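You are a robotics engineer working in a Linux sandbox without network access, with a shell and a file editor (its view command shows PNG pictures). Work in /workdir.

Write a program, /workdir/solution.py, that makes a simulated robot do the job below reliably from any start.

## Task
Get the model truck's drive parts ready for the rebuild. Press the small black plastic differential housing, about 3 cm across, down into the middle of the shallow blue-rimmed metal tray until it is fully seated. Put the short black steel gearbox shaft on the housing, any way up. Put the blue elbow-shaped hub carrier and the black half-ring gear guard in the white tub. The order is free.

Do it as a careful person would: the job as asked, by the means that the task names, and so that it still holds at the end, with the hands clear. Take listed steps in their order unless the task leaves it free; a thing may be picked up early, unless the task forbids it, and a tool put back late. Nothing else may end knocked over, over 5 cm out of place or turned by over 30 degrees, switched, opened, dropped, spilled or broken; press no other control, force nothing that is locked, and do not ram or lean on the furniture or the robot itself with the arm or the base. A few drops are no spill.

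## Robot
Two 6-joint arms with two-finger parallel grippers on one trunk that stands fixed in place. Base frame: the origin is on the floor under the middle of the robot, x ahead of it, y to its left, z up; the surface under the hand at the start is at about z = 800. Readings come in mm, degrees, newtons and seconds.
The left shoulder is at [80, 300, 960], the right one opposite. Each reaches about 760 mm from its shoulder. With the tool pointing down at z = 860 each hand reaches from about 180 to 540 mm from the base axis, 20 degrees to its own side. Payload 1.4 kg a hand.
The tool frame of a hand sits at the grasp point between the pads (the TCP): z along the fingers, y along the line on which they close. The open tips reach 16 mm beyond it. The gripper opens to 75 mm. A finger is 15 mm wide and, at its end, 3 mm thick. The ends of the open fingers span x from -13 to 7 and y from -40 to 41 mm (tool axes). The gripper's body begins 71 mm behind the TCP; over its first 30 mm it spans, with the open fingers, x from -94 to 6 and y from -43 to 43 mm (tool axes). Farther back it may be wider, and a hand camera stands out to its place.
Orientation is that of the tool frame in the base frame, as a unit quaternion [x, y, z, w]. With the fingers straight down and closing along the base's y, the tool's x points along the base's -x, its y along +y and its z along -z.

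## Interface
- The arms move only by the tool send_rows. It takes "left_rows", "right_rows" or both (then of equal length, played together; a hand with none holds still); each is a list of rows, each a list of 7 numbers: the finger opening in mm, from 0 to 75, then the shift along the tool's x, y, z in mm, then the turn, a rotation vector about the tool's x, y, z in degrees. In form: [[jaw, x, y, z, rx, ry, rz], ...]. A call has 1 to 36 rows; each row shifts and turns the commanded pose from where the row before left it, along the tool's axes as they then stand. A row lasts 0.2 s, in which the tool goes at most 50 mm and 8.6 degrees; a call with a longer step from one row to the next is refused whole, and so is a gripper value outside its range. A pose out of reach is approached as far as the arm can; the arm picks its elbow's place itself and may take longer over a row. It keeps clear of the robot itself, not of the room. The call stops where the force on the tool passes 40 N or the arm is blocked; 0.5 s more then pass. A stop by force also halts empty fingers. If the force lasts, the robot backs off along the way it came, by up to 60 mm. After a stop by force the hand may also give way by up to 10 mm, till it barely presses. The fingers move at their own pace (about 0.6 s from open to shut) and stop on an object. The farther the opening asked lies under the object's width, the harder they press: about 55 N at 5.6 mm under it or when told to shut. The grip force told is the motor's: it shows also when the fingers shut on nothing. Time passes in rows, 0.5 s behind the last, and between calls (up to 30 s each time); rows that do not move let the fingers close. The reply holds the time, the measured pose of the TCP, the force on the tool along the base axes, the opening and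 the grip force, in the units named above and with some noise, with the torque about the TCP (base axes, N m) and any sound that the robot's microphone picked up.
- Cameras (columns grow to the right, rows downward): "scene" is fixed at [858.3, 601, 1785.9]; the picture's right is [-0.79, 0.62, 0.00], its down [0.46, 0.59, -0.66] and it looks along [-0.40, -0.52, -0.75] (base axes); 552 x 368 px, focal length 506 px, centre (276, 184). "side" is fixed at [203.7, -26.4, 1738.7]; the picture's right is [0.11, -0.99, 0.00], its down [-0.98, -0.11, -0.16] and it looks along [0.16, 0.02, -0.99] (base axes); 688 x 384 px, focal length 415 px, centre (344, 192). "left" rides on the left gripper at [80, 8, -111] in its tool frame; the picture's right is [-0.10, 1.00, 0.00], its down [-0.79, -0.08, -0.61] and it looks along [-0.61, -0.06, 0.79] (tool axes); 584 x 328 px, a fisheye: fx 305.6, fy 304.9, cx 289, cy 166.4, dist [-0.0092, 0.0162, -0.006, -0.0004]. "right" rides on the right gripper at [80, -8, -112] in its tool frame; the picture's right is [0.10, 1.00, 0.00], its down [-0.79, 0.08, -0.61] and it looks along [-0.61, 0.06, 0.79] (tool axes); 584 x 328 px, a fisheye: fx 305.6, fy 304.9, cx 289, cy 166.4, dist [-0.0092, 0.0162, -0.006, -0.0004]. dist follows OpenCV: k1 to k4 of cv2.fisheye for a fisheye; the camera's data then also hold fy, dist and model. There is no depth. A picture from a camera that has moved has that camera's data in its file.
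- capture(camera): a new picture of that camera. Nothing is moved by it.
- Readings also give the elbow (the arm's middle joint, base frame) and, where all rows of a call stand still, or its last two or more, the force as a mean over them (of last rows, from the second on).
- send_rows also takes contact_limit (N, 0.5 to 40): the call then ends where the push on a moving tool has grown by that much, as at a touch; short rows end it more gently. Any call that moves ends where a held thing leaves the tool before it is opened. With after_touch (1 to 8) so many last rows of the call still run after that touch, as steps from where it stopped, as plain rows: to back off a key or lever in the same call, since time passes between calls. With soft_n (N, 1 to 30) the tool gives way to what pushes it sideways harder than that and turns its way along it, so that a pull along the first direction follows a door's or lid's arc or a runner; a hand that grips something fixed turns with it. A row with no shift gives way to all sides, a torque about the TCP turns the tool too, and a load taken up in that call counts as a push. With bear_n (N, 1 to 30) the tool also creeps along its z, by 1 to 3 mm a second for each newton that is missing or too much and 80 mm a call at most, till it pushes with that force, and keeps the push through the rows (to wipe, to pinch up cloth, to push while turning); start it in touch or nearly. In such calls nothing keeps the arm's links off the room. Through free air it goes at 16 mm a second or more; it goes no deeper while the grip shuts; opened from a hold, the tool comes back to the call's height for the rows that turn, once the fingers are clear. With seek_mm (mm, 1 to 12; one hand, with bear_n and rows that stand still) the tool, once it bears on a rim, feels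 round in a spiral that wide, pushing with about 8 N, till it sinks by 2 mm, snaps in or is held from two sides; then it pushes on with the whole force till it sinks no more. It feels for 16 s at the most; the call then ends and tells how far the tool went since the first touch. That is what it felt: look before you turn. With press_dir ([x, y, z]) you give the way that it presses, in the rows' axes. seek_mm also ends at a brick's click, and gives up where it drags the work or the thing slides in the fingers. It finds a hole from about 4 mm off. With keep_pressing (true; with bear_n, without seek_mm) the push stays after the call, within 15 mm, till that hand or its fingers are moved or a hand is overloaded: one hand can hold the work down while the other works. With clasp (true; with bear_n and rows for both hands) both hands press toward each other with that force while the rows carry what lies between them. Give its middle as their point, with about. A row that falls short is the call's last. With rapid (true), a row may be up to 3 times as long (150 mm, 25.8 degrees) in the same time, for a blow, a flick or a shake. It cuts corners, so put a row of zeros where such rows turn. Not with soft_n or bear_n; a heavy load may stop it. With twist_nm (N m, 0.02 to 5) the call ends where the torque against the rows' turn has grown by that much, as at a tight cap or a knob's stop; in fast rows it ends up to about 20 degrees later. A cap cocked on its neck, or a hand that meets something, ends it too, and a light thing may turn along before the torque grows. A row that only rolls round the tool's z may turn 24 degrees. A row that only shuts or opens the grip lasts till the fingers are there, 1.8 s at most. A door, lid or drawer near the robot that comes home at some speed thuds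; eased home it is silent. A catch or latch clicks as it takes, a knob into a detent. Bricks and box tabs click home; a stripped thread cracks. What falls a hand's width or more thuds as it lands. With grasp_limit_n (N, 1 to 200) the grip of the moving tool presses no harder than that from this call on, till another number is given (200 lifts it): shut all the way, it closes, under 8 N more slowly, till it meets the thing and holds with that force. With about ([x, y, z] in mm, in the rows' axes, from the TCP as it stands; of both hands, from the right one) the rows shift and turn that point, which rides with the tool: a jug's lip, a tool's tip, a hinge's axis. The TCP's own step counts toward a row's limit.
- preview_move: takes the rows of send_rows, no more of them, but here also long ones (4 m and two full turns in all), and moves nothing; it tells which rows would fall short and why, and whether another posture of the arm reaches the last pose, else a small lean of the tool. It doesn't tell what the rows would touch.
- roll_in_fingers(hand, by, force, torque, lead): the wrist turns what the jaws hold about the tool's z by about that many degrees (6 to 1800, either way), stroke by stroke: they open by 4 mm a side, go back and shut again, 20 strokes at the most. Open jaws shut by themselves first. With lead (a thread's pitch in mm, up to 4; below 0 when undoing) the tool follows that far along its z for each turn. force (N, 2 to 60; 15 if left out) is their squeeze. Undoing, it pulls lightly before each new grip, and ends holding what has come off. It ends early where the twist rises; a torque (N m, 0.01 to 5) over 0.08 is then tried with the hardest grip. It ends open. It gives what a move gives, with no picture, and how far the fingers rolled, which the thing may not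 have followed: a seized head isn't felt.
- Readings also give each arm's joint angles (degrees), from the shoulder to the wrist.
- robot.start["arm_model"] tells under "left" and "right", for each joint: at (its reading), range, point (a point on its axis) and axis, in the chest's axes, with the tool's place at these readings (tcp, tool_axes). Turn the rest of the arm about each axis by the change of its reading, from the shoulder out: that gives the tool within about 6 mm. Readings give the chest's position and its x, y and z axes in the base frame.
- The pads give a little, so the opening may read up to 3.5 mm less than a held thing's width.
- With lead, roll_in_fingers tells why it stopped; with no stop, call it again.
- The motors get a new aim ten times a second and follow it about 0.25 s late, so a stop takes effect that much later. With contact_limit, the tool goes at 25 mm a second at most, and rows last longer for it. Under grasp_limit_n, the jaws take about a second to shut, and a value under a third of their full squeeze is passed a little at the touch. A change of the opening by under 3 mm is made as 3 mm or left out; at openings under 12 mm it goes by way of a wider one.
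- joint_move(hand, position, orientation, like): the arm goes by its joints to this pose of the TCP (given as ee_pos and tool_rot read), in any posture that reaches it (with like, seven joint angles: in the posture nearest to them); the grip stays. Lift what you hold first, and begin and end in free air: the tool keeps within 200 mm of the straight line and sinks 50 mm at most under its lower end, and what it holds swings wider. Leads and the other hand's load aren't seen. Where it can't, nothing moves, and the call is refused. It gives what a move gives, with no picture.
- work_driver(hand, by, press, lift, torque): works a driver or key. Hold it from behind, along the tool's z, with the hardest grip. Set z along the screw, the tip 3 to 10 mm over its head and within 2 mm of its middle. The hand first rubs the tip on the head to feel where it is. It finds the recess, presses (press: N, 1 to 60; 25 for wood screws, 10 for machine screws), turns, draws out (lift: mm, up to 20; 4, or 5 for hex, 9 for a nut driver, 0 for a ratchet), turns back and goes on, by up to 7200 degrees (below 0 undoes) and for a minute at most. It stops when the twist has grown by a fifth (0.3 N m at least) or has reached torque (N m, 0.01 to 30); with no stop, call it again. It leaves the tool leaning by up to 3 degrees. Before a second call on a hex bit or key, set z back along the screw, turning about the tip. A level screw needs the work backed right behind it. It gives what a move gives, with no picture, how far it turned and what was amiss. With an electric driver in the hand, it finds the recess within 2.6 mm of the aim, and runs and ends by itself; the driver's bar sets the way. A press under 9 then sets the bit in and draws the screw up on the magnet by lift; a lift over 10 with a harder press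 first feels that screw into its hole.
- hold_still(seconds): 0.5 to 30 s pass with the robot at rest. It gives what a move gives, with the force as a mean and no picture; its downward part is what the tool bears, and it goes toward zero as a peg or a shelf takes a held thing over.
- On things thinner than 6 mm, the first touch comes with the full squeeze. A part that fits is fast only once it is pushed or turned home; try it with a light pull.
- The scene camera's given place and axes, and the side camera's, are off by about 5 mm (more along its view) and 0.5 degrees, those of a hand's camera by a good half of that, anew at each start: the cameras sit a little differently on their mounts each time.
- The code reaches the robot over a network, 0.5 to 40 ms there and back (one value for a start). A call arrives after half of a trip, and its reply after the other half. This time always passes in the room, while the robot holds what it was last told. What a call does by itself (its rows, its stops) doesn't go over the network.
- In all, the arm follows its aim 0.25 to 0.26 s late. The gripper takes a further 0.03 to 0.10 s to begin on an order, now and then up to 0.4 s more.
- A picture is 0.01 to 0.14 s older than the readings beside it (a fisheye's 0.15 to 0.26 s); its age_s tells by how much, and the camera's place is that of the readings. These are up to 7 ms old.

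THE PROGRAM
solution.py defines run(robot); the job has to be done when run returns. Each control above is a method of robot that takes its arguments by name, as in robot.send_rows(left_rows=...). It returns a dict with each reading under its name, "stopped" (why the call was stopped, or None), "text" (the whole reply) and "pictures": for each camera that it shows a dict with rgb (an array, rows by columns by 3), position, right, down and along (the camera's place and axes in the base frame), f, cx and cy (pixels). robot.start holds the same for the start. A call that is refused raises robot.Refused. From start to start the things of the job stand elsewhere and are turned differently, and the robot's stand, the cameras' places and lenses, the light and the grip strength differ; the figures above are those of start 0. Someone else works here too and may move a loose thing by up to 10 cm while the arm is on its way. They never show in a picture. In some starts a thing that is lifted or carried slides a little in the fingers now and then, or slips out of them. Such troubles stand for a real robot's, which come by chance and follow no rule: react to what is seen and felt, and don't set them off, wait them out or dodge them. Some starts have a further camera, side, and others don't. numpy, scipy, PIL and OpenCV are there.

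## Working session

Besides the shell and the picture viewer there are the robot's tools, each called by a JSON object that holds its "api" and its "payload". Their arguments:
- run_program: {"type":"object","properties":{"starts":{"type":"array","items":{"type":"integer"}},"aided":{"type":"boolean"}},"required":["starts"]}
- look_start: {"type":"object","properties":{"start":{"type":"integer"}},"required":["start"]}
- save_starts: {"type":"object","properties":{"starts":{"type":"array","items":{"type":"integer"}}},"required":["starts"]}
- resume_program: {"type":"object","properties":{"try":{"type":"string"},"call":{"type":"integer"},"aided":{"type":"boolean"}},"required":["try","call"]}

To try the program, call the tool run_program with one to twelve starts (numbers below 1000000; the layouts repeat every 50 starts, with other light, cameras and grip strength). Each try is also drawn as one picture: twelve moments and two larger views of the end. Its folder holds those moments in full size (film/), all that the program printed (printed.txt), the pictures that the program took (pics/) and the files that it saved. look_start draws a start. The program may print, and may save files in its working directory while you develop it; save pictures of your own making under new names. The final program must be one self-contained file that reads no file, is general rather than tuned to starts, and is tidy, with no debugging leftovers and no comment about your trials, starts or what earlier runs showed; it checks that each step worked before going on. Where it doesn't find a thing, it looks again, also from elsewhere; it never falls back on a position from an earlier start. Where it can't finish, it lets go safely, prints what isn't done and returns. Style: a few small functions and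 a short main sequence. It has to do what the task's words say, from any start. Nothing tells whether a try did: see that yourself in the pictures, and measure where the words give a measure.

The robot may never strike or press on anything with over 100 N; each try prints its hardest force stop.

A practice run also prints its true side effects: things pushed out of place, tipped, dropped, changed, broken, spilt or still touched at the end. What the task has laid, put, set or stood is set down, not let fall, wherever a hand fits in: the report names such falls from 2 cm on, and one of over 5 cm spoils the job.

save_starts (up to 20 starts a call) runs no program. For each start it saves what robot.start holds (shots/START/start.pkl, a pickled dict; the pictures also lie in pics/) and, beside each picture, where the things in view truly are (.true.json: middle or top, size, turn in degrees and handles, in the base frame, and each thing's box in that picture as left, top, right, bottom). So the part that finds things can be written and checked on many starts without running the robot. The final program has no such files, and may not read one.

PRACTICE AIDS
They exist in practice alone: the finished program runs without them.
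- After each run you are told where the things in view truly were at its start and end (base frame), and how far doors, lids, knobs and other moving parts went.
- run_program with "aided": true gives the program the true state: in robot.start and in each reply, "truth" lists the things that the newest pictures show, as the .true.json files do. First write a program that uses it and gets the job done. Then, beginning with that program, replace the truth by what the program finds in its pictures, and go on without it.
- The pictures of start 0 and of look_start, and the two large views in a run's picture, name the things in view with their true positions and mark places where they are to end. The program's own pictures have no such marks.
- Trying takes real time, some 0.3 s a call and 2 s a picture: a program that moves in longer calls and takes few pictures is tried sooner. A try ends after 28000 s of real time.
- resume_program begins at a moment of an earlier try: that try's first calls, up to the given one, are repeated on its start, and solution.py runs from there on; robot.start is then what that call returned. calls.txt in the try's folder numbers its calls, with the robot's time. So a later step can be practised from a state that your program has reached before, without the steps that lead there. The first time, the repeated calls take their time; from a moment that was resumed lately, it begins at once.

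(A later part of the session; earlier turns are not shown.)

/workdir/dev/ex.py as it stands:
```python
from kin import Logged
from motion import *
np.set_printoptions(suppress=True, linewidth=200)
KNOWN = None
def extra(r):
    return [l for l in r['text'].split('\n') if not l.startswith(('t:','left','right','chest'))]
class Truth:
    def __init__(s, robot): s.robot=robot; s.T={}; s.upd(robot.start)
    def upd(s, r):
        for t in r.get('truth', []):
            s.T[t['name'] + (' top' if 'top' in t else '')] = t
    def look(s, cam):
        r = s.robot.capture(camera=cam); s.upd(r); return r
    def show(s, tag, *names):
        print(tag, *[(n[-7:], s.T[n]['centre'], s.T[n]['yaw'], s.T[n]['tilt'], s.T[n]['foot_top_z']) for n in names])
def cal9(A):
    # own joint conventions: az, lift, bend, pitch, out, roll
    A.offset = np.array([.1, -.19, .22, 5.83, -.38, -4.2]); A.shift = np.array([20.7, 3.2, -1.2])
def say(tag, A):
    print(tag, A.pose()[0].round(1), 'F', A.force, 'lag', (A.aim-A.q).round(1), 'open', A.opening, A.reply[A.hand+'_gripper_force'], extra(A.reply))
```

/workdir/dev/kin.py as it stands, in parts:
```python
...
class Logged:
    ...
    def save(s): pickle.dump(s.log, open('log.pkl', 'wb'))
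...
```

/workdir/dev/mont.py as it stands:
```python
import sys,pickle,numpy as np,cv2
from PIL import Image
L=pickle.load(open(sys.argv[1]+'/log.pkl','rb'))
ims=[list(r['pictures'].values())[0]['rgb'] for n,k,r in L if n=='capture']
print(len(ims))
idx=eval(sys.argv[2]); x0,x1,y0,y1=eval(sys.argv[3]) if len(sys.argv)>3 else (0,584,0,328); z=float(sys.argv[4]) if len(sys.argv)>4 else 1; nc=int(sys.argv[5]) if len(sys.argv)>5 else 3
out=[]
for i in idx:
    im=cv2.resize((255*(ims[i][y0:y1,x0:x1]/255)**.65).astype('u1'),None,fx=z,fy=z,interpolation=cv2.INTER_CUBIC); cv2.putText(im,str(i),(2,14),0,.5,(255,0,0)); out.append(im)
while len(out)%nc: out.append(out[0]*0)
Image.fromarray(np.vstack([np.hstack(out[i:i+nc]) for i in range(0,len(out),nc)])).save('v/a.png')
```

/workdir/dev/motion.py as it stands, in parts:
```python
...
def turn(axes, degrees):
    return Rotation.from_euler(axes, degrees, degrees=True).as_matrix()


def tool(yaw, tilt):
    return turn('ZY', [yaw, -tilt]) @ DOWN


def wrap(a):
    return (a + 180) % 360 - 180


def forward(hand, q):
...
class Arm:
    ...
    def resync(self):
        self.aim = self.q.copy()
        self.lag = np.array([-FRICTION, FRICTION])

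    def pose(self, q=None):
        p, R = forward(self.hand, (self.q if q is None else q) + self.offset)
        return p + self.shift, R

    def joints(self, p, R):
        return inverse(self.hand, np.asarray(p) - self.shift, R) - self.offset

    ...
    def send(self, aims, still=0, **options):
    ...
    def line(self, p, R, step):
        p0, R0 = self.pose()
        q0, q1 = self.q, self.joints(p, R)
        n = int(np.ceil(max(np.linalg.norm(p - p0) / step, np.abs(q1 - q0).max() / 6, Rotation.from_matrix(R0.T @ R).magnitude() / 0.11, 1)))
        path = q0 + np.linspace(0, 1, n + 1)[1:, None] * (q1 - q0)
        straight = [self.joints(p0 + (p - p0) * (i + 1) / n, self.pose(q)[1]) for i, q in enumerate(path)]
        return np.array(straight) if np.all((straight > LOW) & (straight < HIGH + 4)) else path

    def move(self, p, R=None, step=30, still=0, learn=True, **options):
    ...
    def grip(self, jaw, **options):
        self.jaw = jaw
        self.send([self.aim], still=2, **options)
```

View /workdir/v/a.png

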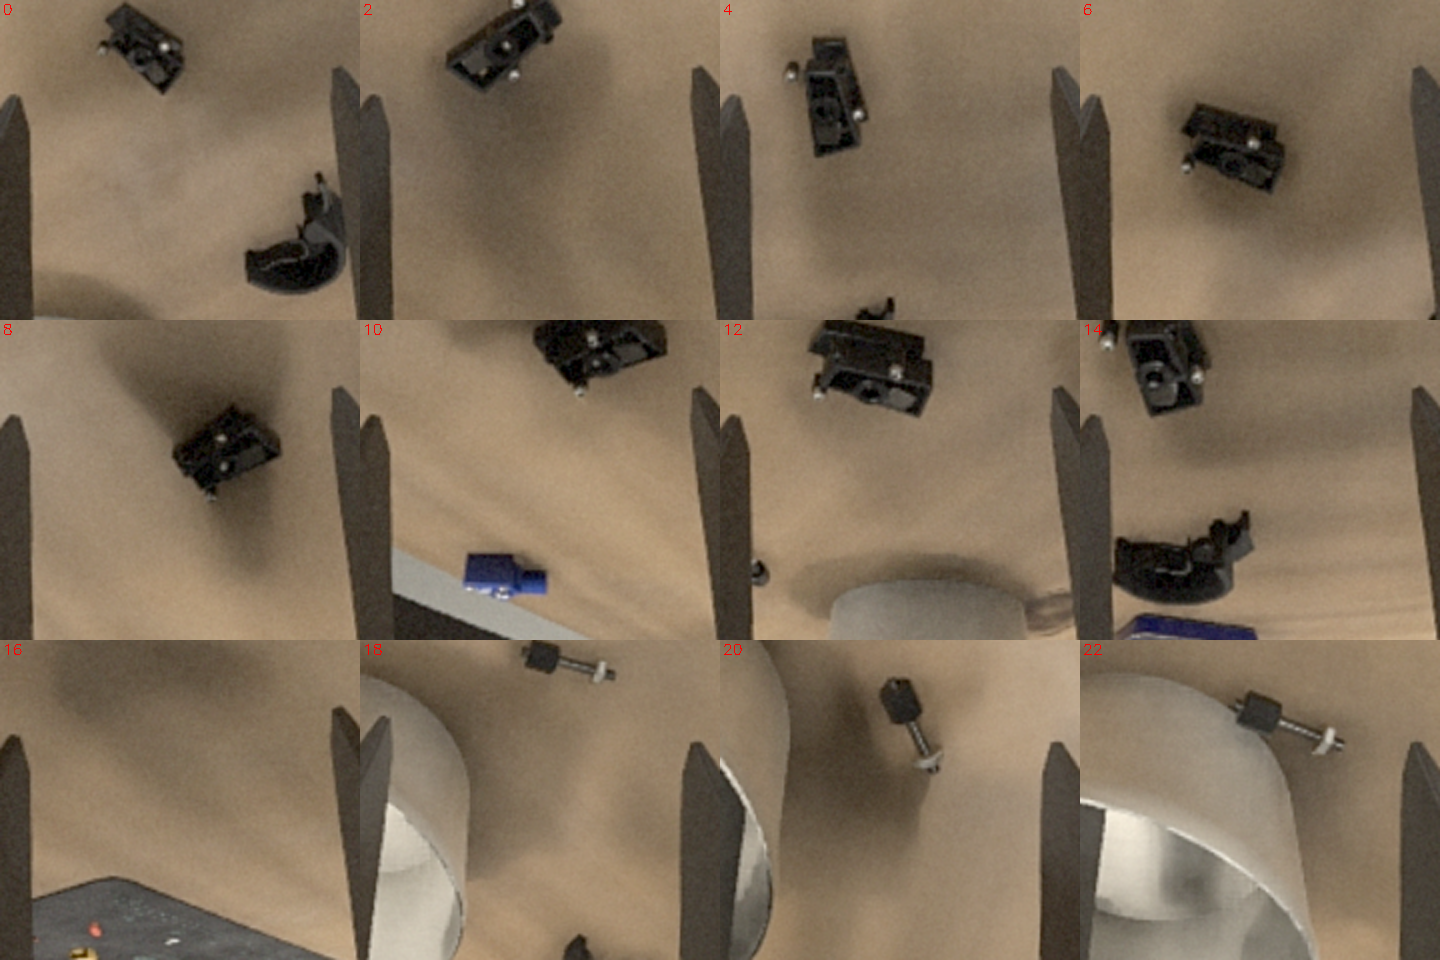

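```bash
cd /workdir; cat runs/009_start9/printed.txt | cut -c1-130; cat dev/joints.py; cat dev/sfm4.py
```

```text
hold [-0.25 -0.68 -0.48 -0.24 -0.29  0.43] [-9.1  3.  -1.8]
hold [-0.14 -0.68 -0.41  0.05 -0.22  0.31] [-0.55  0.75  0.55]
hold [-0.13 -0.67 -0.42  0.06 -0.22  0.31] [-0.34  0.5   0.76]
hold [-0.13 -0.6  -0.25 -0.14 -0.21  0.32] [-0.43  0.56  0.49]
hold [-0.12 -0.59 -0.26 -0.13 -0.21  0.33] [-0.88  0.75  0.49]
0 0.4 [0.22 0.22 0.22 0.22] lag [ 0.06 -0.65 -0.5   0.15 -0.2   0.11]
0 0.4 [0.19 0.19 0.21 0.22] lag [ 0.24 -0.68 -0.52  0.39 -0.1  -0.11]
0 0.4 [0.56 0.56 0.57 0.58] lag [ 0.05 -0.69 -0.55  0.4  -0.04 -0.05]
0 0.4 [0.31 0.31 0.31 0.32] lag [ 0.13 -0.76 -0.72  0.49  0.04  0.03]
0 2 [1.96 1.93 1.94 1.95] lag [ 0.18 -0.68 -0.48  0.   -0.    0.06]
0 -0.4 [-0.32 -0.32 -0.33 -0.33] lag [ 0.11 -0.68 -0.49  0.38 -0.06  0.11]
0 -0.4 [-0.08 -0.07 -0.08 -0.09] lag [-0.2  -0.38  0.04 -0.08  0.09  0.02]
0 -0.4 [-0.45 -0.45 -0.46 -0.47] lag [-0.12 -0.27  0.21  0.14  0.01  0.06]
0 -0.4 [-0.43 -0.43 -0.44 -0.46] lag [-0.07 -0.21  0.31 -0.27 -0.12  0.14]
0 -2 [-2.05 -2.08 -2.08 -2.07] lag [ 0.01 -0.07 -0.06  0.23 -0.1   0.23]
1 0.4 [-0.04 -0.04 -0.04 -0.04] lag [ 0.02  0.37  0.05  0.01 -0.06  0.16]
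1 0.4 [0.06 0.15 0.15 0.14] lag [ 0.    0.63 -0.14  0.44  0.01  0.14]
1 0.4 [0.03 0.03 0.12 0.12] lag [ 0.03  0.91 -0.09  0.26 -0.01  0.17]
1 0.4 [0.41 0.4  0.41 0.41] lag [ 0.04  0.9   0.04  0.08 -0.06  0.13]
1 2 [1.81 1.79 1.79 1.88] lag [ 0.08  1.02  0.21 -0.26 -0.21  0.1 ]
1 -0.4 [-0.07 -0.06 -0.04 -0.02] lag [ 0.05  0.64  0.23 -0.   -0.25  0.14]
1 -0.4 [-0.06 -0.06 -0.08 -0.09] lag [ 0.04  0.33  0.33 -0.38 -0.31  0.14]
1 -0.4 [0.   0.08 0.08 0.05] lag [ 0.03 -0.11  0.29 -0.27 -0.21  0.16]
1 -0.4 [-0.04 -0.06 -0.06 -0.09] lag [ 0.   -0.43  0.39 -0.38 -0.18  0.15]
1 -2 [-2.11 -2.1  -2.1  -2.13] lag [-0.09 -0.3   0.4  -0.25 -0.08  0.14]
2 0.4 [0.38 0.39 0.39 0.41] lag [-0.09 -0.16  0.4   0.18  0.01 -0.07]
2 0.4 [0.14 0.2  0.22 0.3 ] lag [-0.13 -0.21  0.49  0.08  0.07 -0.06]
2 0.4 [1.11 1.07 1.02 0.97] lag [ 0.04 -0.02 -0.08 -0.11 -0.15  0.01]
2 0.4 [0.5  0.67 0.67 0.65] lag [ 0.01 -0.09 -0.33  0.23 -0.11  0.02]
2 2 [1.98 2.02 2.02 2.02] lag [ 0.04 -0.02 -0.35  0.38  0.06  0.01]
2 -0.4 [-0.48 -0.42 -0.42 -0.42] lag [-0.04 -0.09 -0.33  0.16  0.05  0.01]
2 -0.4 [-0.23 -0.21 -0.23 -0.23] lag [-0.   -0.08 -0.51  0.05  0.01  0.04]
2 -0.4 [-0.11 -0.14 -0.2  -0.28] lag [ 0.01 -0.06 -0.63  0.05  0.12 -0.06]
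2 -0.4 [-0.61 -0.66 -0.68 -0.74] lag [ 0.06 -0.12 -0.28 -0.17 -0.02  0.04]
2 -2 [-1.53 -1.73 -1.8  -1.81] lag [-0.01 -0.15 -0.47 -0.18 -0.05  0.06]
3 0.4 [ 0.08 -0.12 -0.1  -0.04] lag [ 0.05 -0.28 -0.65  0.26 -0.01 -0.11]
3 0.4 [0.02 0.02 0.03 0.03] lag [ 0.04 -0.25 -0.59  0.63 -0.04 -0.02]
3 0.4 [0.43 0.45 0.45 0.47] lag [-0.03 -0.18 -0.4   0.55  0.01  0.07]
3 0.4 [0.9  0.75 0.75 0.75] lag [ 0.05 -0.24 -0.31  0.2   0.   -0.05]
3 2 [1.69 1.67 1.63 1.63] lag [ 0.04 -0.23 -0.26  0.57  0.08  0.1 ]
3 -0.4 [0.32 0.2  0.22 0.25] lag [ 0.06 -0.29 -0.04 -0.08  0.11 -0.02]
3 -0.4 [ 0.29  0.05  0.03 -0.01] lag [ 0.06 -0.27  0.44 -0.47  0.02  0.05]
3 -0.4 [-0.14 -0.13 -0.13 -0.15] lag [ 0.03 -0.2   0.47 -0.72  0.01  0.02]
3 -0.4 [-1.28 -1.34 -1.34 -1.34] lag [-0.05 -0.28 -0.21  0.22  0.05  0.01]
3 -2 [-0.83 -1.   -0.98 -1.2 ] lag [-0.04 -0.18  0.   -0.58 -0.04  0.02]
4 0.4 [ 0.11 -0.01 -0.02  0.14] lag [ 0.04 -0.24 -0.08 -0.47  0.22 -0.06]
4 0.4 [0.28 0.09 0.22 0.22] lag [-0.01 -0.11  0.14 -0.59  0.4  -0.07]
4 0.4 [0.44 0.61 0.48 0.49] lag [ 0.02 -0.18  0.34 -0.32  0.32  0.  ]
4 0.4 [0.34 0.35 0.35 0.35] lag [-0.01 -0.1   0.38 -0.33  0.37 -0.01]
4 2 [1.64 2.17 2.17 2.17] lag [-0.   -0.13  0.39 -0.32  0.2  -0.11]
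4 -0.4 [0.05 0.04 0.04 0.03] lag [ 0.05 -0.18  0.09 -0.08 -0.23 -0.07]
4 -0.4 [-0.71 -0.56 -0.56 -0.55] lag [ 0.12 -0.17  0.15 -0.14 -0.08  0.04]
4 -0.4 [0. 0. 0. 0.] lag [ 0.12 -0.19  0.08 -0.08 -0.48  0.04]
4 -0.4 [-0.81 -0.81 -0.81 -0.82] lag [ 0.01 -0.07  0.26 -0.28 -0.06 -0.03]
4 -2 [-1.77 -1.77 -1.77 -1.77] lag [ 0.07 -0.11  0.14  0.05 -0.3  -0.01]
import sys; sys.path.insert(0,'dev')
import pickle; from ex import *; from kin import pose
def series(path,h):
    L=pickle.load(open(path+'/log.pkl','rb')); p,R=pose(L[0][2],h); D=[(inverse(h,p,R),inverse(h,p,R),0,0,np.zeros(6))]
    for n,k,r in L:
        if n!='send_rows' or h+'_rows' not in k: continue
        for row in k[h+'_rows']: p=p+R@row[1:4]; R=R@Rotation.from_rotvec(row[4:],degrees=True).as_matrix()
        q=inverse(h,*pose(r,h)); J=[]
        for j in range(6):
            p1,R1=forward(h,q); p2,R2=forward(h,q+np.eye(6)[j]*.01); J.append(np.r_[(p2-p1)/1000,Rotation.from_matrix(R2@R1.T).as_rotvec()]/np.radians(.01))
        D.append((inverse(h,p,R),q,len(k[h+'_rows']),r['t'],np.array(J)@np.r_[r[h+'_force'],r[h+'_ft_torque']]))
        if r['stopped']: p,R=pose(r,h)
    return [np.array(x) for x in zip(*D)]
if __name__=='__main__':
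    aim,q,n,t,tau=series(sys.argv[1],sys.argv[2])
    for i in eval(sys.argv[3]):
        print(i,n[i],'daim',(aim[i]-aim[i-1]).round(2),'dq',(q[i]-q[i-1]).round(2),'lag',(aim[i]-q[i]).round(2),'tau',tau[i].round(1))
import sys
sys.argv=['','runs/005_start9/log.pkl','left']
exec(open('dev/calfit.py').read().split("names=sorted")[0]); O=[o for o in obs if 'guard' not in o[5]]
sys.argv=['','runs/006_start9/log.pkl','left']
exec(open('dev/calfit.py').read().split("names=sorted")[0]); O+=[o for o in obs if 'guard' not in o[5]]
exec(open('dev/sfm2.py').read().split("def model")[0])
o3,Rc3,X=pickle.load(open('v/sfm3.pkl','rb'))
def chain(q):
    R=np.eye(3); out=[R]
    for a,q0,qq in zip(m['axis'],m['at'],q):
        a=np.array(a)
        if a.any(): R=R@Rot.from_rotvec(a/np.linalg.norm(a)*np.radians(qq-q0)).as_matrix(); out.append(R)
    return out
def cam(x,q,R,c,dr=0,tau=0):
    q2=q.copy(); q2[I]+=x[:6]; q2[0]-=0.16*dr; q2[5]+=0.25*np.tanh(tau/0.1)
    p0,R0=fk(m,q); p1,R1=fk(m,q2); D=R1@R0.T
    M=R@Rot.from_rotvec(np.radians(x[6:9])).as_matrix()@R.T
    sh=sum(Rk@x[18+3*k:21+3*k] for k,Rk in enumerate(chain(q2)[:6]))
    return p1+D@(c['position']+R@x[9:12]-p0)+sh, D@M@axes(c).T, p1+sh-p0
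def f(x,free,det=False):
    G=Rot.from_rotvec(np.radians(x[12:15])).as_matrix(); r=[]
    for k,v in enumerate(V):
        o,Rc,_=cam(x,v['q'],v['pose'][1],v['c'],v['dir'][0],v['tau'][4])
        r.append(np.r_[(G@(o3[k]-[450,200,950])*(1+x[36]/100)+[450,200,950]+x[15:18]-o)/.7,np.degrees(Rot.from_matrix(G@Rc3[k]@Rc.T).as_rotvec())/.1])
    r2=[]
    for i,q,p,R,c,n,P,uv in O:
        o,Rc,_=cam(x,q,R,c); d=Rc@axes(c)@rays(c,uv); r2.append(np.cross(d,P-o)/1.5)
    pri=np.r_[[5]*6,[.3]*3,[2]*3,[5]*3,[50]*3,np.repeat([20 if k in free else .01 for k in range(6)],3),1]
    if det: return np.sqrt((np.array(r)**2).mean(0)).round(2),np.sqrt((np.array(r2)**2).mean()).round(2)
    return np.r_[np.ravel(r),np.ravel(r2),x/pri]
for free in ([],[0],[1],[3],[4],[5],[0,4]):
    s=least_squares(f,np.zeros(37),args=(free,),method='lm',max_nfev=200); x=s.x
    v=V[0]
    print(free,round(s.cost,1),f(x,free,True),'off',x[:6].round(2),'cam',x[6:12].round(1),'sh',[x[18+3*k:21+3*k].round(1) for k in free],'tcp err home',cam(x,np.array(m['at']),np.diag([-1,1,-1]),v['c'])[2].round(1))
```

```bash
cd /workdir; cat > solution.py <<'E'
import sys; sys.path.insert(0,'/workdir/dev')
from ex import *
def run(robot):
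    robot = Logged(robot); W = Truth(robot)
    try: main(robot, W)
    finally: robot.save()
def jac(h,q):
    p1,R1=forward(h,q); J=[]
    for j in range(6):
        p2,R2=forward(h,q+np.eye(6)[j]*.01); J.append(np.r_[(p2-p1)/1000,Rotation.from_matrix(R2@R1.T).as_rotvec()]/np.radians(.01))
    return np.array(J)
def main(robot, W):
    A = Arm(robot,'left'); cal9(A)
    A.grip(0)
    for P,yaw,tilt in (([520,170],-15,35),([400,180],-20,0),([450,180],40,25)):
        R=tool(yaw,tilt); tip=R@[5,0,14]
        A.move(np.r_[P,850]-tip,R); A.move(np.r_[P,805]-tip,R); A.move(np.r_[P,799]-tip,R,still=2)
        q0=A.q.copy(); J=jac('left',q0)
        for F in (3,6,10,15,20,25):
            K=np.array([80,80,80,10,10,10.])
            dq=np.degrees(J@np.r_[0,0,-F,np.cross(tip/1000,[0,0,-F])]/K)
            ok=A.send(A.aim+np.linspace(0,1,4)[1:,None]*(q0+dq-A.aim),still=4)
            p,R2=A.pose(); r=A.reply
            tau=jac('left',A.q)@np.r_[A.force,r['left_ft_torque']]
            print(F,ok,'tip',(p+R2@[5,0,14]).round(1),'dq',(A.q-q0).round(1),'lag',(A.aim-A.q).round(2),'tau',tau.round(2),'F',A.force, extra(r))
            if not ok: break
        A.send(A.aim+np.linspace(0,1,4)[1:,None]*(q0-A.aim)); A.resync()
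        A.move(np.r_[P,850]-tip,R)
E
```

```text
(no output)
```

{"api": "run_program", "payload": {"starts": [9], "aided": true}}

```text
start 9: the program ran to its end; ended at 55 s after 33 calls; force stops 0; side effects: none; picture: runs/010_start9/film.png
truly, at the start (base frame, mm): differential housing middle [409.0, 58.0, 806.0], turned 49.0 degrees; blue parts tray top [624.0, 33.0, 802.0], turned 58.0 degrees; gearbox shaft middle [421.0, -85.0, 805.0], turned -177.0 degrees; blue hub carrier middle [286.0, -82.0, 808.0], turned -21.0 degrees; screw tub middle [521.0, -105.0, 834.0], turned -91.0 degrees; gear guard middle [517.0, 50.0, 810.0], turned -84.0 degrees; 8 mm socket screw middle [565.0, 324.0, 804.0], turned -90.0 degrees; swollen battery pack middle [575.0, -300.0, 815.0], turned -85.0 degrees; front right wheel hub middle [567.0, 409.0, 854.0], turned to 0.0 degrees (shut 0.0, open 360.0); wire offcut middle [580.0, 265.0, 804.0], turned -90.0 degrees; outer pack socket middle [626.0, 308.0, 806.0], turned -16.0 degrees; wire offcut middle [620.0, 246.0, 804.0], turned -90.0 degrees; black battery lead middle [643.0, 386.0, 852.0]; red battery lead middle [649.0, 384.0, 853.0]; slanted shim middle [675.0, 360.0, 804.0], turned -108.0 degrees; wide wedge shim middle [681.0, 343.0, 804.0], turned -90.0 degrees
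truly, at the end (base frame, mm): differential housing middle [409.0, 58.0, 806.0], turned 49.0 degrees; blue parts tray top [624.0, 33.0, 802.0], turned 58.0 degrees; gearbox shaft middle [421.0, -85.0, 805.0], turned -177.0 degrees; blue hub carrier middle [286.0, -82.0, 808.0], turned -21.0 degrees; screw tub middle [521.0, -105.0, 834.0], turned -91.0 degrees; gear guard middle [517.0, 50.0, 810.0], turned -84.0 degrees; wire offcut middle [580.0, 265.0, 804.0], turned -90.0 degrees; swollen battery pack middle [575.0, -300.0, 815.0], turned -85.0 degrees; wire offcut middle [620.0, 246.0, 804.0], turned -90.0 degrees; 8 mm socket screw middle [565.0, 324.0, 804.0], turned -90.0 degrees; outer pack socket middle [626.0, 308.0, 806.0], turned -16.0 degrees; blue parts tray middle [620.0, 33.0, 806.0], turned 78.0 degrees; front right wheel hub middle [567.0, 409.0, 854.0], turned to 0.0 degrees (shut 0.0, open 360.0); black battery lead middle [643.0, 386.0, 852.0]; red battery lead middle [649.0, 384.0, 853.0]; wide wedge shim middle [681.0, 343.0, 804.0], turned -90.0 degrees
truly, parts that move: front right wheel hub turns from 0 (shut) to 360 (open) degrees: 0 at the start, 0 to 0 on the way, 0 at the end
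8 -2.82  0.11  0.13] F [ 2.55 -0.88 16.53] ['stops so far: 1', 'stopped in row 7 (left hand): the arm was blocked (hand on something outside); the commanded pose is now the measured one']
3 True tip [392.7 180.6 801.8] dq [-0.1 -0.2 -0.1  0.5 -0.3 -0. ] lag [ 0.13 -0.55  0.53 -0.91  0.27  0.02] tau [ 0.03  1.41 -0.21  0.59  0.04  0.03] F [-2.02  0.93  4.82] ['stops so far: 1']
6 True tip [393.2 179.9 801.4] dq [-0.2 -0.2 -0.   0.2 -0.3 -0.1] lag [ 0.21 -1.31  0.85 -1.06  0.18  0.1 ] tau [ 0.22  3.25 -2.96 -0.7   0.1   0.06] F [ 4.09 -0.87  7.95] ['stops so far: 1']
10 True tip [393.2 180.1 800.5] dq [-0.1 -0.2  0.1 -0.1 -0.4 -0.1] lag [ 0.11 -2.24  1.28 -1.46  0.25  0.11] tau [ 0.    4.13 -2.76 -0.03  0.05  0.02] F [ 1.47 -0.52 11.47] ['stops so far: 1']
15 True tip [393.5 180.3 799.4] dq [-0.1 -0.4  0.1 -0.2 -0.4 -0.1] lag [ 0.07 -3.32  1.96 -2.03  0.18  0.06] tau [ 0.03  5.74 -4.02 -0.21  0.05  0.01] F [ 2.7  -0.93 15.67] ['stops so far: 1']
20 True tip [393.3 180.  798.4] dq [-0.1 -0.5  0.3 -0.5 -0.5 -0.1] lag [ 0.07 -4.47  2.53 -2.57  0.23  0.07] tau [ 0.09  7.43 -5.37 -0.42  0.06 -0.  ] F [ 4.13 -1.36 20.05] ['stops so far: 1']
25 True tip [391.  179.8 796.6] dq [-0.3 -0.6  0.6 -0.6 -0.4 -0.2] lag [ 0.26 -5.55  2.92 -3.22  0.09  0.13] tau [ 0.2   8.42 -5.33  0.24  0.07  0.02] F [ 2.46 -0.36 24.01] ['stops so far: 1']
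3 True tip [446.4 179.9 801.3] dq [-0.1  0.1  0.2 -0.2 -0.2 -0.1] lag [ 0.1  -0.91  0.35  1.02 -0.3   0.16] tau [ 0.25  2.01 -1.01  0.05  0.23  0.11] F [-0.91  1.12  5.71] ['stops so far: 1']
6 True tip [446.1 179.4 800.6] dq [-0.1 -0.1  0.  -0.  -0.4 -0.1] lag [ 0.11 -1.54  1.09  1.74 -0.64  0.12] tau [-0.18  3.44 -2.88 -0.76  0.13 -0.02] F [ 1.89 -1.01  8.54] ['stops so far: 1']
10 True tip [445.  179.  799.7] dq [-0.2 -0.2  0.2 -0.  -0.4 -0.5] lag [ 0.21 -2.63  1.67  2.9  -1.33  0.57] tau [ 0.12  4.8  -3.72 -0.84  0.37  0.02] F [ 1.93 -0.25 12.24] ['stops so far: 1']
15 True tip [443.3 178.4 798. ] dq [-0.2 -0.4  0.1  0.3 -0.8 -0.5] lag [ 0.19 -3.74  2.73  4.03 -1.78  0.68] tau [ 0.07  6.22 -4.35 -0.78  0.43  0.05] F [ 0.81  0.07 16.24] ['stops so far: 1']
20 True tip [440.5 179.3 795.4] dq [-0.1 -0.5  0.6  0.1 -1.  -0.5] lag [ 0.12 -5.03  3.21  5.6  -2.4   0.75] tau [-0.06  7.69 -5.64 -1.15  0.5  -0.01] F [ 1.8  -0.69 19.86] ['stops so far: 1']
25 True tip [440.  179.2 794.1] dq [-0.  -0.8  0.5  0.2 -1.2 -0.4] lag [ 0.05 -6.18  4.26  6.95 -3.02  0.7 ] tau [-0.14  9.22 -6.75 -1.37  0.62 -0.03] F [ 2.16 -1.11 23.8 ] ['stops so far: 1']
```

```bash
cd /workdir; head -7 runs/010_start9/printed.txt | cut -c1-330; head -20 runs/010_start9/calls.txt | cut -c1-200
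```

```text
3 True tip [521.2 169.6 801.4] dq [ 0.1 -0.   0.   0.1 -0.2  0. ] lag [-0.11 -1.    0.7   2.13  0.1  -0.05] tau [ 0.06  1.43 -0.87 -0.27  0.01  0.  ] F [-0.47  0.29  3.33] []
6 True tip [520.2 168.7 800.3] dq [ 0.  -0.1  0.2 -0.  -0.4 -0.1] lag [-0.05 -1.93  1.26  4.51  0.2   0.04] tau [ 0.03  2.39 -1.64 -0.61 -0.04 -0.05] F [-0.22  0.13  5.25] []
10 True tip [518.8 168.4 798.7] dq [-0.  -0.3  0.   0.4 -0.4 -0.2] lag [ 0.02 -3.05  2.35  7.1   0.09  0.09] tau [ 0.1   4.14 -3.44 -1.42  0.02 -0.01] F [ 1.86 -0.35  8.58] []
15 True tip [517.  168.6 796.7] dq [ 0.  -0.5  0.1  0.6 -0.5 -0.4] lag [-0.01 -4.53  3.52 10.55  0.08  0.22] tau [ 0.03  6.15 -5.37 -2.23 -0.02 -0.06] F [ 3.75 -1.12 12.61] []
20 False tip [526.9 167.  804. ] dq [ 0.   0.   0.2 -1.7 -0.3 -0.1] lag [0. 0. 0. 0. 0. 0.] tau [-0.09  8.12 -6.58 -2.82  0.11  0.13] F [ 2.55 -0.88 16.53] ['stops so far: 1', 'stopped in row 7 (left hand): the arm was blocked (hand on something outside); the commanded pose is now the measured one']
3 True tip [392.7 180.6 801.8] dq [-0.1 -0.2 -0.1  0.5 -0.3 -0. ] lag [ 0.13 -0.55  0.53 -0.91  0.27  0.02] tau [ 0.03  1.41 -0.21  0.59  0.04  0.03] F [-2.02  0.93  4.82] ['stops so far: 1']
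6 True tip [393.2 179.9 801.4] dq [-0.2 -0.2 -0.   0.2 -0.3 -0.1] lag [ 0.21 -1.31  0.85 -1.06  0.18  0.1 ] tau [ 0.22  3.25 -2.96 -0.7   0.1   0.06] F [ 4.09 -0.87  7.95] ['stops so far: 1']
1 1.6 s send_rows
2 3.9 s send_rows
3 4.9 s send_rows
4 6.0 s send_rows
5 8.0 s send_rows
6 9.9 s send_rows
7 11.8 s send_rows
8 13.8 s send_rows
9 16.2 s send_rows
10 17.4 s send_rows
11 18.3 s send_rows
12 20.5 s send_rows
13 21.4 s send_rows
14 22.6 s send_rows
15 24.5 s send_rows
16 26.4 s send_rows
17 28.4 s send_rows
18 30.4 s send_rows
19 32.3 s send_rows
20 34.2 s send_rows
```

```bash
cd /workdir
cat >> dev/ex.py <<'E'
K=np.array([80,80,80,10,10,10.])
def jac(h,q):
    p1,R1=forward(h,q); J=[]
    for j in range(6):
        p2,R2=forward(h,q+np.eye(6)[j]*.01); J.append(np.r_[(p2-p1)/1000,Rotation.from_matrix(R2@R1.T).as_rotvec()]/np.radians(.01))
    return np.array(J)
def press_dq(A,F,lever):
    return np.degrees(jac(A.hand,A.q+A.offset)@np.r_[0,0,-F,np.cross(np.array(lever)/1000,[0,0,-F])]/K)
def plain(A,p,R,step=30,still=0,**o):
    return A.send(A.line(np.asarray(p,float),R,step),still,**o)
def fine(A,p,R,tol=1.0,tries=8,w=(1,1,1)):
    A.move(p,R)
    for i in range(tries):
        e=(p-A.pose()[0])
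        if np.linalg.norm(e*w)<tol: break
        A.send([A.aim+0.7*(A.joints(p,R)-A.q)])
    return i,(-e).round(1)
E
cat > solution.py <<'E'
import sys; sys.path.insert(0,'/workdir/dev')
from ex import *
def run(robot):
    robot = Logged(robot); W = Truth(robot)
    try: main(robot, W)
    finally: robot.save()
H='differential housing'; TR='blue parts tray'
def main(robot, W):
    A = Arm(robot,'left'); cal9(A)
    A.grip(0)
    R=tool(-25,38); tip=R@[5,0,14]
    A.move([600,40,880]-tip,R); A.move([624,33,830]-tip,R); A.move([624,33,806]-tip,R)
    A.move([600,130,806]-tip,R,step=10); A.move([440,200,806]-tip,R,step=10); A.move([440,200,870]-tip,R)
    A.jaw=36
    for i in range(3):
        W.look('side'); h=W.T[H]; yaw=wrap(2*(h['yaw']-45+30))/2-30
        R=tool(yaw,5); tip=R@[2,0,16]; c=np.array(h['centre'])
        print(fine(A,c+[0,0,40]-tip,R)); W.look('left'); W.look('side')
        if np.allclose(W.T[H]['centre'],c): break
    print(fine(A,np.r_[c[:2],804.5]-tip,R)); W.look('left')
    A.grip(0,grasp_limit_n=40); say('grip',A); W.look('left'); W.show('gripped',H)
    A.move(A.pose()[0]+[0,0,50],R); W.look('left'); W.look('side'); W.show('lifted',H)
    p,R=A.pose(); held=R.T@(W.T[H]['centre']-p); print(held, W.T[TR+' top'])
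    t=np.array(W.T[TR+' top']['top']); R=turn('z',-10-yaw)@R
    print(fine(A,t+[0,0,40]-R@held,R)); print(fine(A,t+[0,0,10]-R@held,R)); W.look('left'); W.show('low',H)
    A.move(t+[0,0,4]-R@held,R,still=2); W.look('left'); W.show('down',H); say('down',A)
    q0=A.q.copy()
    for F in (3,6,10,15,20,25,30,35,40,45):
        ok=A.send(A.aim+np.linspace(0,1,4)[1:,None]*(q0+press_dq(A,F,R@held)-A.aim),still=4)
        say(F,A); W.look('left'); W.show('  ',H)
        if not ok: break
    A.send(A.aim+np.linspace(0,1,4)[1:,None]*(q0-A.aim)); A.resync()
    A.move(t+[0,0,30]-R@held,R,step=5,still=2); W.look('left'); W.look('side'); W.show('pull',H); print(W.T[TR+' top']); say('pull',A)
E
```

```text
(no output)
```

{"api": "run_program", "payload": {"starts": [9], "aided": true}}

```text
start 9: the program ran to its end; ended at 65 s after 70 calls; force stops 0; side effects: tray blue was pushed out of place; diff housing is still touched; picture: runs/011_start9/film.png
truly, at the start (base frame, mm): differential housing middle [409.0, 58.0, 806.0], turned 49.0 degrees; blue parts tray top [624.0, 33.0, 802.0], turned 58.0 degrees; gearbox shaft middle [421.0, -85.0, 805.0], turned -177.0 degrees; blue hub carrier middle [286.0, -82.0, 808.0], turned -21.0 degrees; screw tub middle [521.0, -105.0, 834.0], turned -91.0 degrees; gear guard middle [517.0, 50.0, 810.0], turned -84.0 degrees; 8 mm socket screw middle [565.0, 324.0, 804.0], turned -90.0 degrees; swollen battery pack middle [575.0, -300.0, 815.0], turned -85.0 degrees; front right wheel hub middle [567.0, 409.0, 854.0], turned to 0.0 degrees (shut 0.0, open 360.0); wire offcut middle [580.0, 265.0, 804.0], turned -90.0 degrees; outer pack socket middle [626.0, 308.0, 806.0], turned -16.0 degrees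; wire offcut middle [620.0, 246.0, 804.0], turned -90.0 degrees; black battery lead middle [643.0, 386.0, 852.0]; red battery lead middle [649.0, 384.0, 853.0]; slanted shim middle [675.0, 360.0, 804.0], turned -108.0 degrees; wide wedge shim middle [681.0, 343.0, 804.0], turned -90.0 degrees
truly, at the end (base frame, mm): differential housing middle [456.0, 184.0, 830.0], turned 30.0 degrees; blue parts tray top [450.0, 185.0, 802.0], turned 66.0 degrees; gearbox shaft middle [421.0, -85.0, 805.0], turned -177.0 degrees; blue hub carrier middle [286.0, -82.0, 808.0], turned -21.0 degrees; screw tub middle [521.0, -105.0, 834.0], turned -91.0 degrees; gear guard middle [517.0, 50.0, 810.0], turned -84.0 degrees; blue parts tray middle [447.0, 185.0, 806.0], turned 86.0 degrees; wire offcut middle [580.0, 265.0, 804.0], turned -90.0 degrees; wire offcut middle [620.0, 246.0, 804.0], turned -90.0 degrees; 8 mm socket screw middle [565.0, 324.0, 804.0], turned -90.0 degrees; swollen battery pack middle [575.0, -300.0, 815.0], turned -85.0 degrees; outer pack socket middle [626.0, 308.0, 806.0], turned -16.0 degrees; front right wheel hub middle [567.0, 409.0, 854.0], turned to 0.0 degrees (shut 0.0, open 360.0); black battery lead middle [643.0, 386.0, 852.0]; red battery lead middle [649.0, 384.0, 853.0]; wide wedge shim middle [681.0, 343.0, 804.0], turned -90.0 degrees
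truly, parts that move: front right wheel hub turns from 0 (shut) to 360 (open) degrees: 0 at the start, 0 to 0 on the way, 0 at the end; steering wheel turns from -35 (shut) to 35 (open) degrees: -0 at the start, -0 to -0 on the way, -0 at the end
.   0.6 -0.3  0.3  0.  -0.1] open 14.7 30.5 []
gripped ('housing', [409.0, 57.0, 807.0], 47.0, 2, [800.0, 814.0])
lifted ('housing', [409.0, 58.0, 853.0], 44.0, 19, [841.0, 865.0])
[ 1.06889172  0.28101225 14.54872964] {'name': 'blue parts tray', 'top': [451.0, 185.0, 802.0], 'size': [44.0, 28.0], 'yaw': 66.0}
(6, array([ 0.4,  0.1, -0.9]))
(1, array([ 0.5, -0.5, -0.4]))
low ('housing', [453.0, 184.0, 812.0], 30.0, 18, [800.0, 824.0])
down ('housing', [453.0, 184.0, 811.0], 30.0, 18, [799.0, 823.0])
down [452.1 186.  825. ] F [ 0.76 -0.91  4.23] lag [ 0.4 -0.9  1.  -1.3  0.1  0.2] open 12.9 34.0 []
3 [451.7 185.  825.4] F [ 4.07 -1.34  3.48] lag [ 0.2 -0.8  0.5 -0.5  0.   0. ] open 12.9 34.2 []
   ('housing', [453.0, 184.0, 811.0], 30.0, 18, [799.0, 823.0])
6 [451.5 185.1 824.3] F [ 4.23 -1.26  6.39] lag [ 0.1 -1.7  0.5 -0.5  0.2 -0. ] open 12.9 34.9 []
   ('housing', [453.0, 184.0, 811.0], 30.0, 16, [800.0, 822.0])
10 [451.5 185.1 823.4] F [-1.61  0.14  8.74] lag [ 0.2 -2.6  1.2 -1.   0.1  0. ] open 12.9 34.7 []
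   ('housing', [453.0, 184.0, 811.0], 30.0, 16, [800.0, 822.0])
15 [451.5 185.4 822.4] F [ 0.4  -0.44 12.63] lag [ 0.1 -3.8  1.8 -1.5  0.2  0.1] open 12.9 34.2 []
   ('housing', [453.0, 184.0, 811.0], 30.0, 16, [800.0, 822.0])
20 [450.6 184.7 820.4] F [-3.27  0.51 16.39] lag [ 0.1 -4.9  2.4 -2.   0.6  0. ] open 12.6 32.5 []
   ('housing', [452.0, 183.0, 810.0], 30.0, 11, [800.0, 820.0])
25 [450.6 184.9 819.2] F [-0.07 -0.4  21.46] lag [ 0.  -6.1  3.1 -2.7  0.9 -0. ] open 12.6 32.3 []
   ('housing', [452.0, 183.0, 810.0], 30.0, 10, [800.0, 820.0])
30 [450.3 184.8 817.8] F [-1.52 -0.36 25.71] lag [ 0.1 -7.3  3.7 -3.3  0.9  0.3] open 12.6 32.2 []
   ('housing', [452.0, 184.0, 810.0], 30.0, 10, [800.0, 820.0])
35 [447.9 185.4 814.4] F [-0.96 -0.27 28.99] lag [ 0.2 -8.2  4.1 -4.   0.8  0.3] open 12.6 31.9 []
   ('housing', [452.0, 184.0, 810.0], 30.0, 10, [800.0, 820.0])
40 [447.2 185.9 811.3] F [-0.24 -0.45 32.51] lag [ 0.1 -9.   4.6 -5.1  0.9  0.2] open 12.6 32.0 []
   ('housing', [452.0, 184.0, 810.0], 30.0, 10, [800.0, 820.0])
45 [446.9 185.6 810.1] F [-0.14 -0.54 36.98] lag [  0.2 -10.3   5.   -5.9   0.9   0.3] open 12.6 32.2 []
   ('housing', [452.0, 184.0, 810.0], 30.0, 10, [800.0, 819.0])
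pull ('housing', [456.0, 184.0, 830.0], 30.0, 10, [821.0, 840.0])
{'name': 'blue parts tray', 'top': [450.0, 185.0, 802.0], 'size': [44.0, 28.0], 'yaw': 66.0}
pull [454.5 185.4 845.7] F [ 2.7  -0.82 -2.02] lag [-0.2  0.7 -0.5  1.2 -0.3 -0.1] open 12.6 32.2 []
```

```bash
cd /workdir; tail -32 runs/011_start9/calls.txt | tr '\n' ';'; python dev/mont.py runs/011_start9 "[1,3,4,5,7,8,14,18,19]" "(170,410,90,290)" 2 3
```

```text
39 37.9 s send_rows;40 38.6 s send_rows;41 39.3 s send_rows;42 40.1 s send_rows;43 40.8 s send_rows;44 40.9 s capture;45 42.0 s send_rows;46 42.1 s capture;47 44.0 s send_rows;48 44.1 s capture;49 46.0 s send_rows;50 46.0 s capture;51 48.0 s send_rows;52 48.0 s capture;53 50.0 s send_rows;54 50.0 s capture;55 52.0 s send_rows;56 52.0 s capture;57 54.0 s send_rows;58 54.0 s capture;59 56.0 s send_rows;60 56.0 s capture;61 57.9 s send_rows;62 58.0 s capture;63 59.9 s send_rows;64 60.0 s capture;65 61.9 s send_rows;66 62.0 s capture;67 63.1 s send_rows;68 65.1 s send_rows;69 65.1 s capture;70 65.2 s capture;21
```

View /workdir/v/a.png

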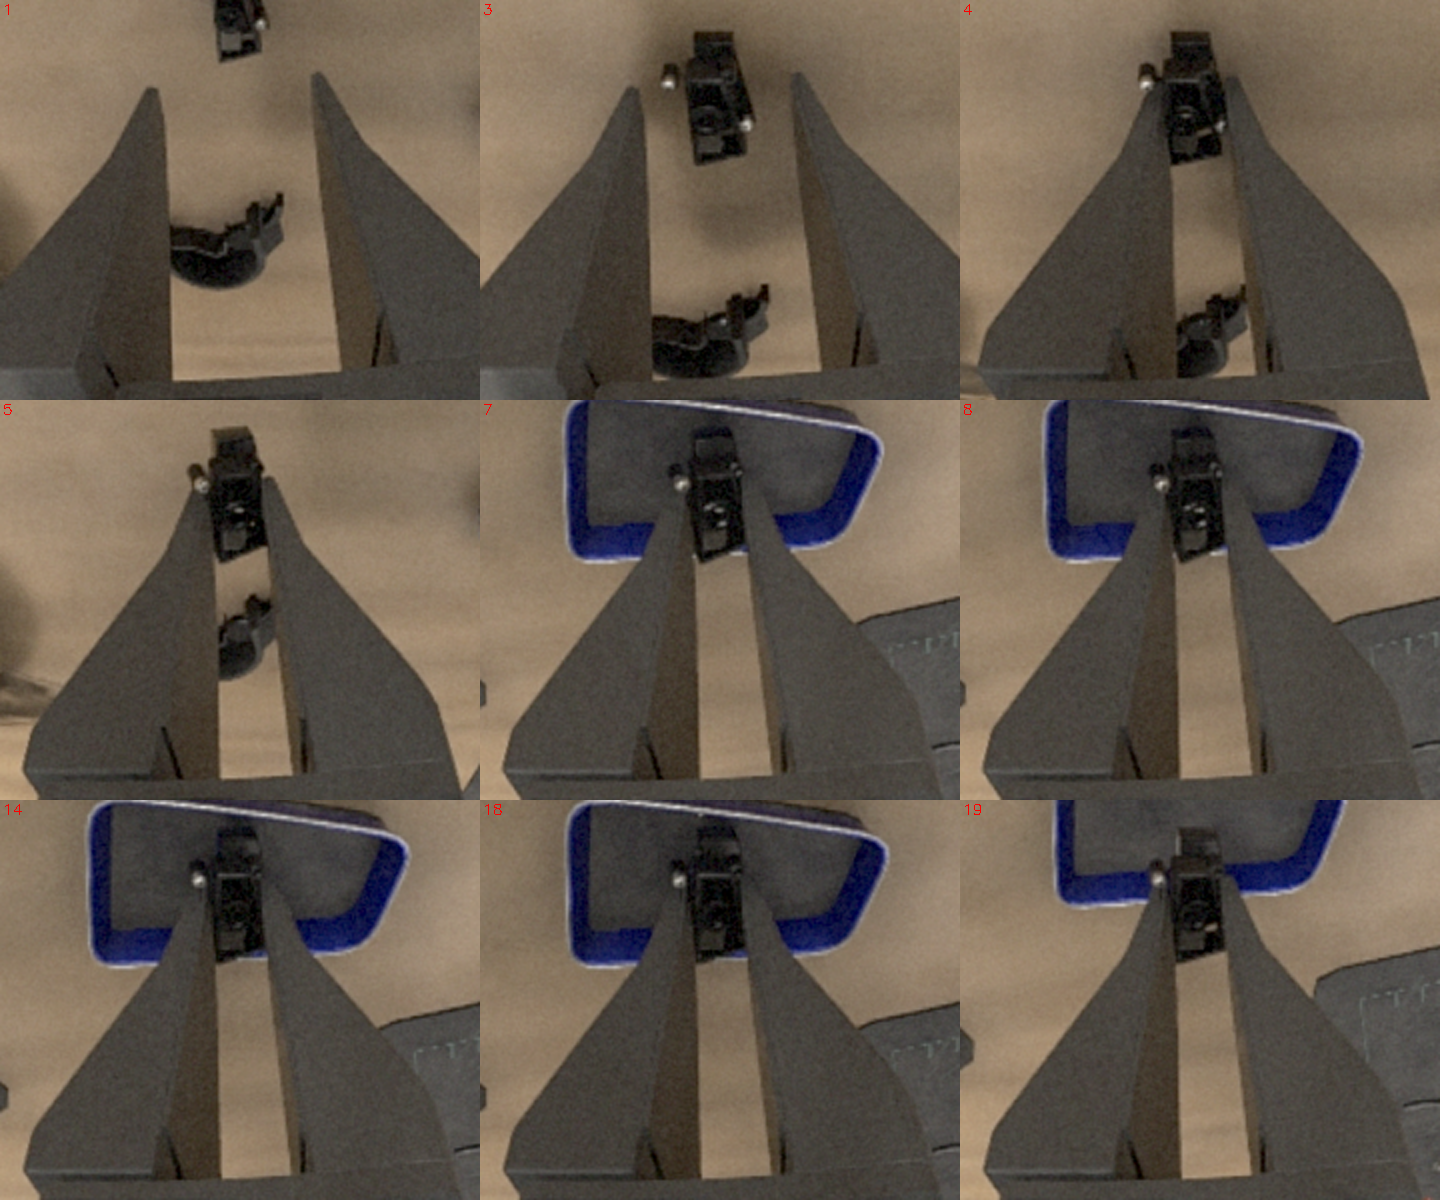

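```bash
cd /workdir; cat > solution.py <<'E'
import sys; sys.path.insert(0,'/workdir/dev')
from ex import *
def run(robot):
    robot = Logged(robot); W = Truth(robot)
    try: main(robot, W)
    finally: robot.save()
H='differential housing'; TR='blue parts tray'
def main(robot, W):
    A = Arm(robot,'left'); cal9(A); A.jaw=0
    p,R=A.pose()
    A.grip(22); W.look('left'); W.show('open',H)
    A.move(p+[0,0,30],R); A.grip(0); W.look('left'); W.look('side'); W.show('up',H); print(W.T[TR+' top'])
    c=np.array(W.T[H]['centre']); tip=R@[2,0,16]
    print(fine(A,np.r_[c[:2],817]-tip,R)); A.move(np.r_[c[:2],809]-tip,R,still=2); say('touch',A); print(A.pose()[0]+tip)
    q0=A.q.copy()
    for F in (5,15,25,35,45,50,55):
        ok=A.send(A.aim+np.linspace(0,1,4)[1:,None]*(q0+press_dq(A,F,tip)-A.aim),still=4)
        say(F,A); W.look('left'); W.show('  ',H)
        if not ok: break
    A.send(A.aim+np.linspace(0,1,4)[1:,None]*(q0-A.aim)); A.resync()
    A.move(np.r_[c[:2],830]-tip,R); A.grip(26); W.look('left'); W.show('after',H)
    c=np.array(W.T[H]['centre']); print(fine(A,np.r_[c[:2],808]-tip,R)); A.grip(0,grasp_limit_n=15); say('grip',A)
    A.move(np.r_[c[:2],830]-tip,R,step=5,still=2); W.look('left'); W.look('side'); W.show('pull',H); print(W.T[TR+' top']); say('pull',A)
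E
```

```text
(no output)
```

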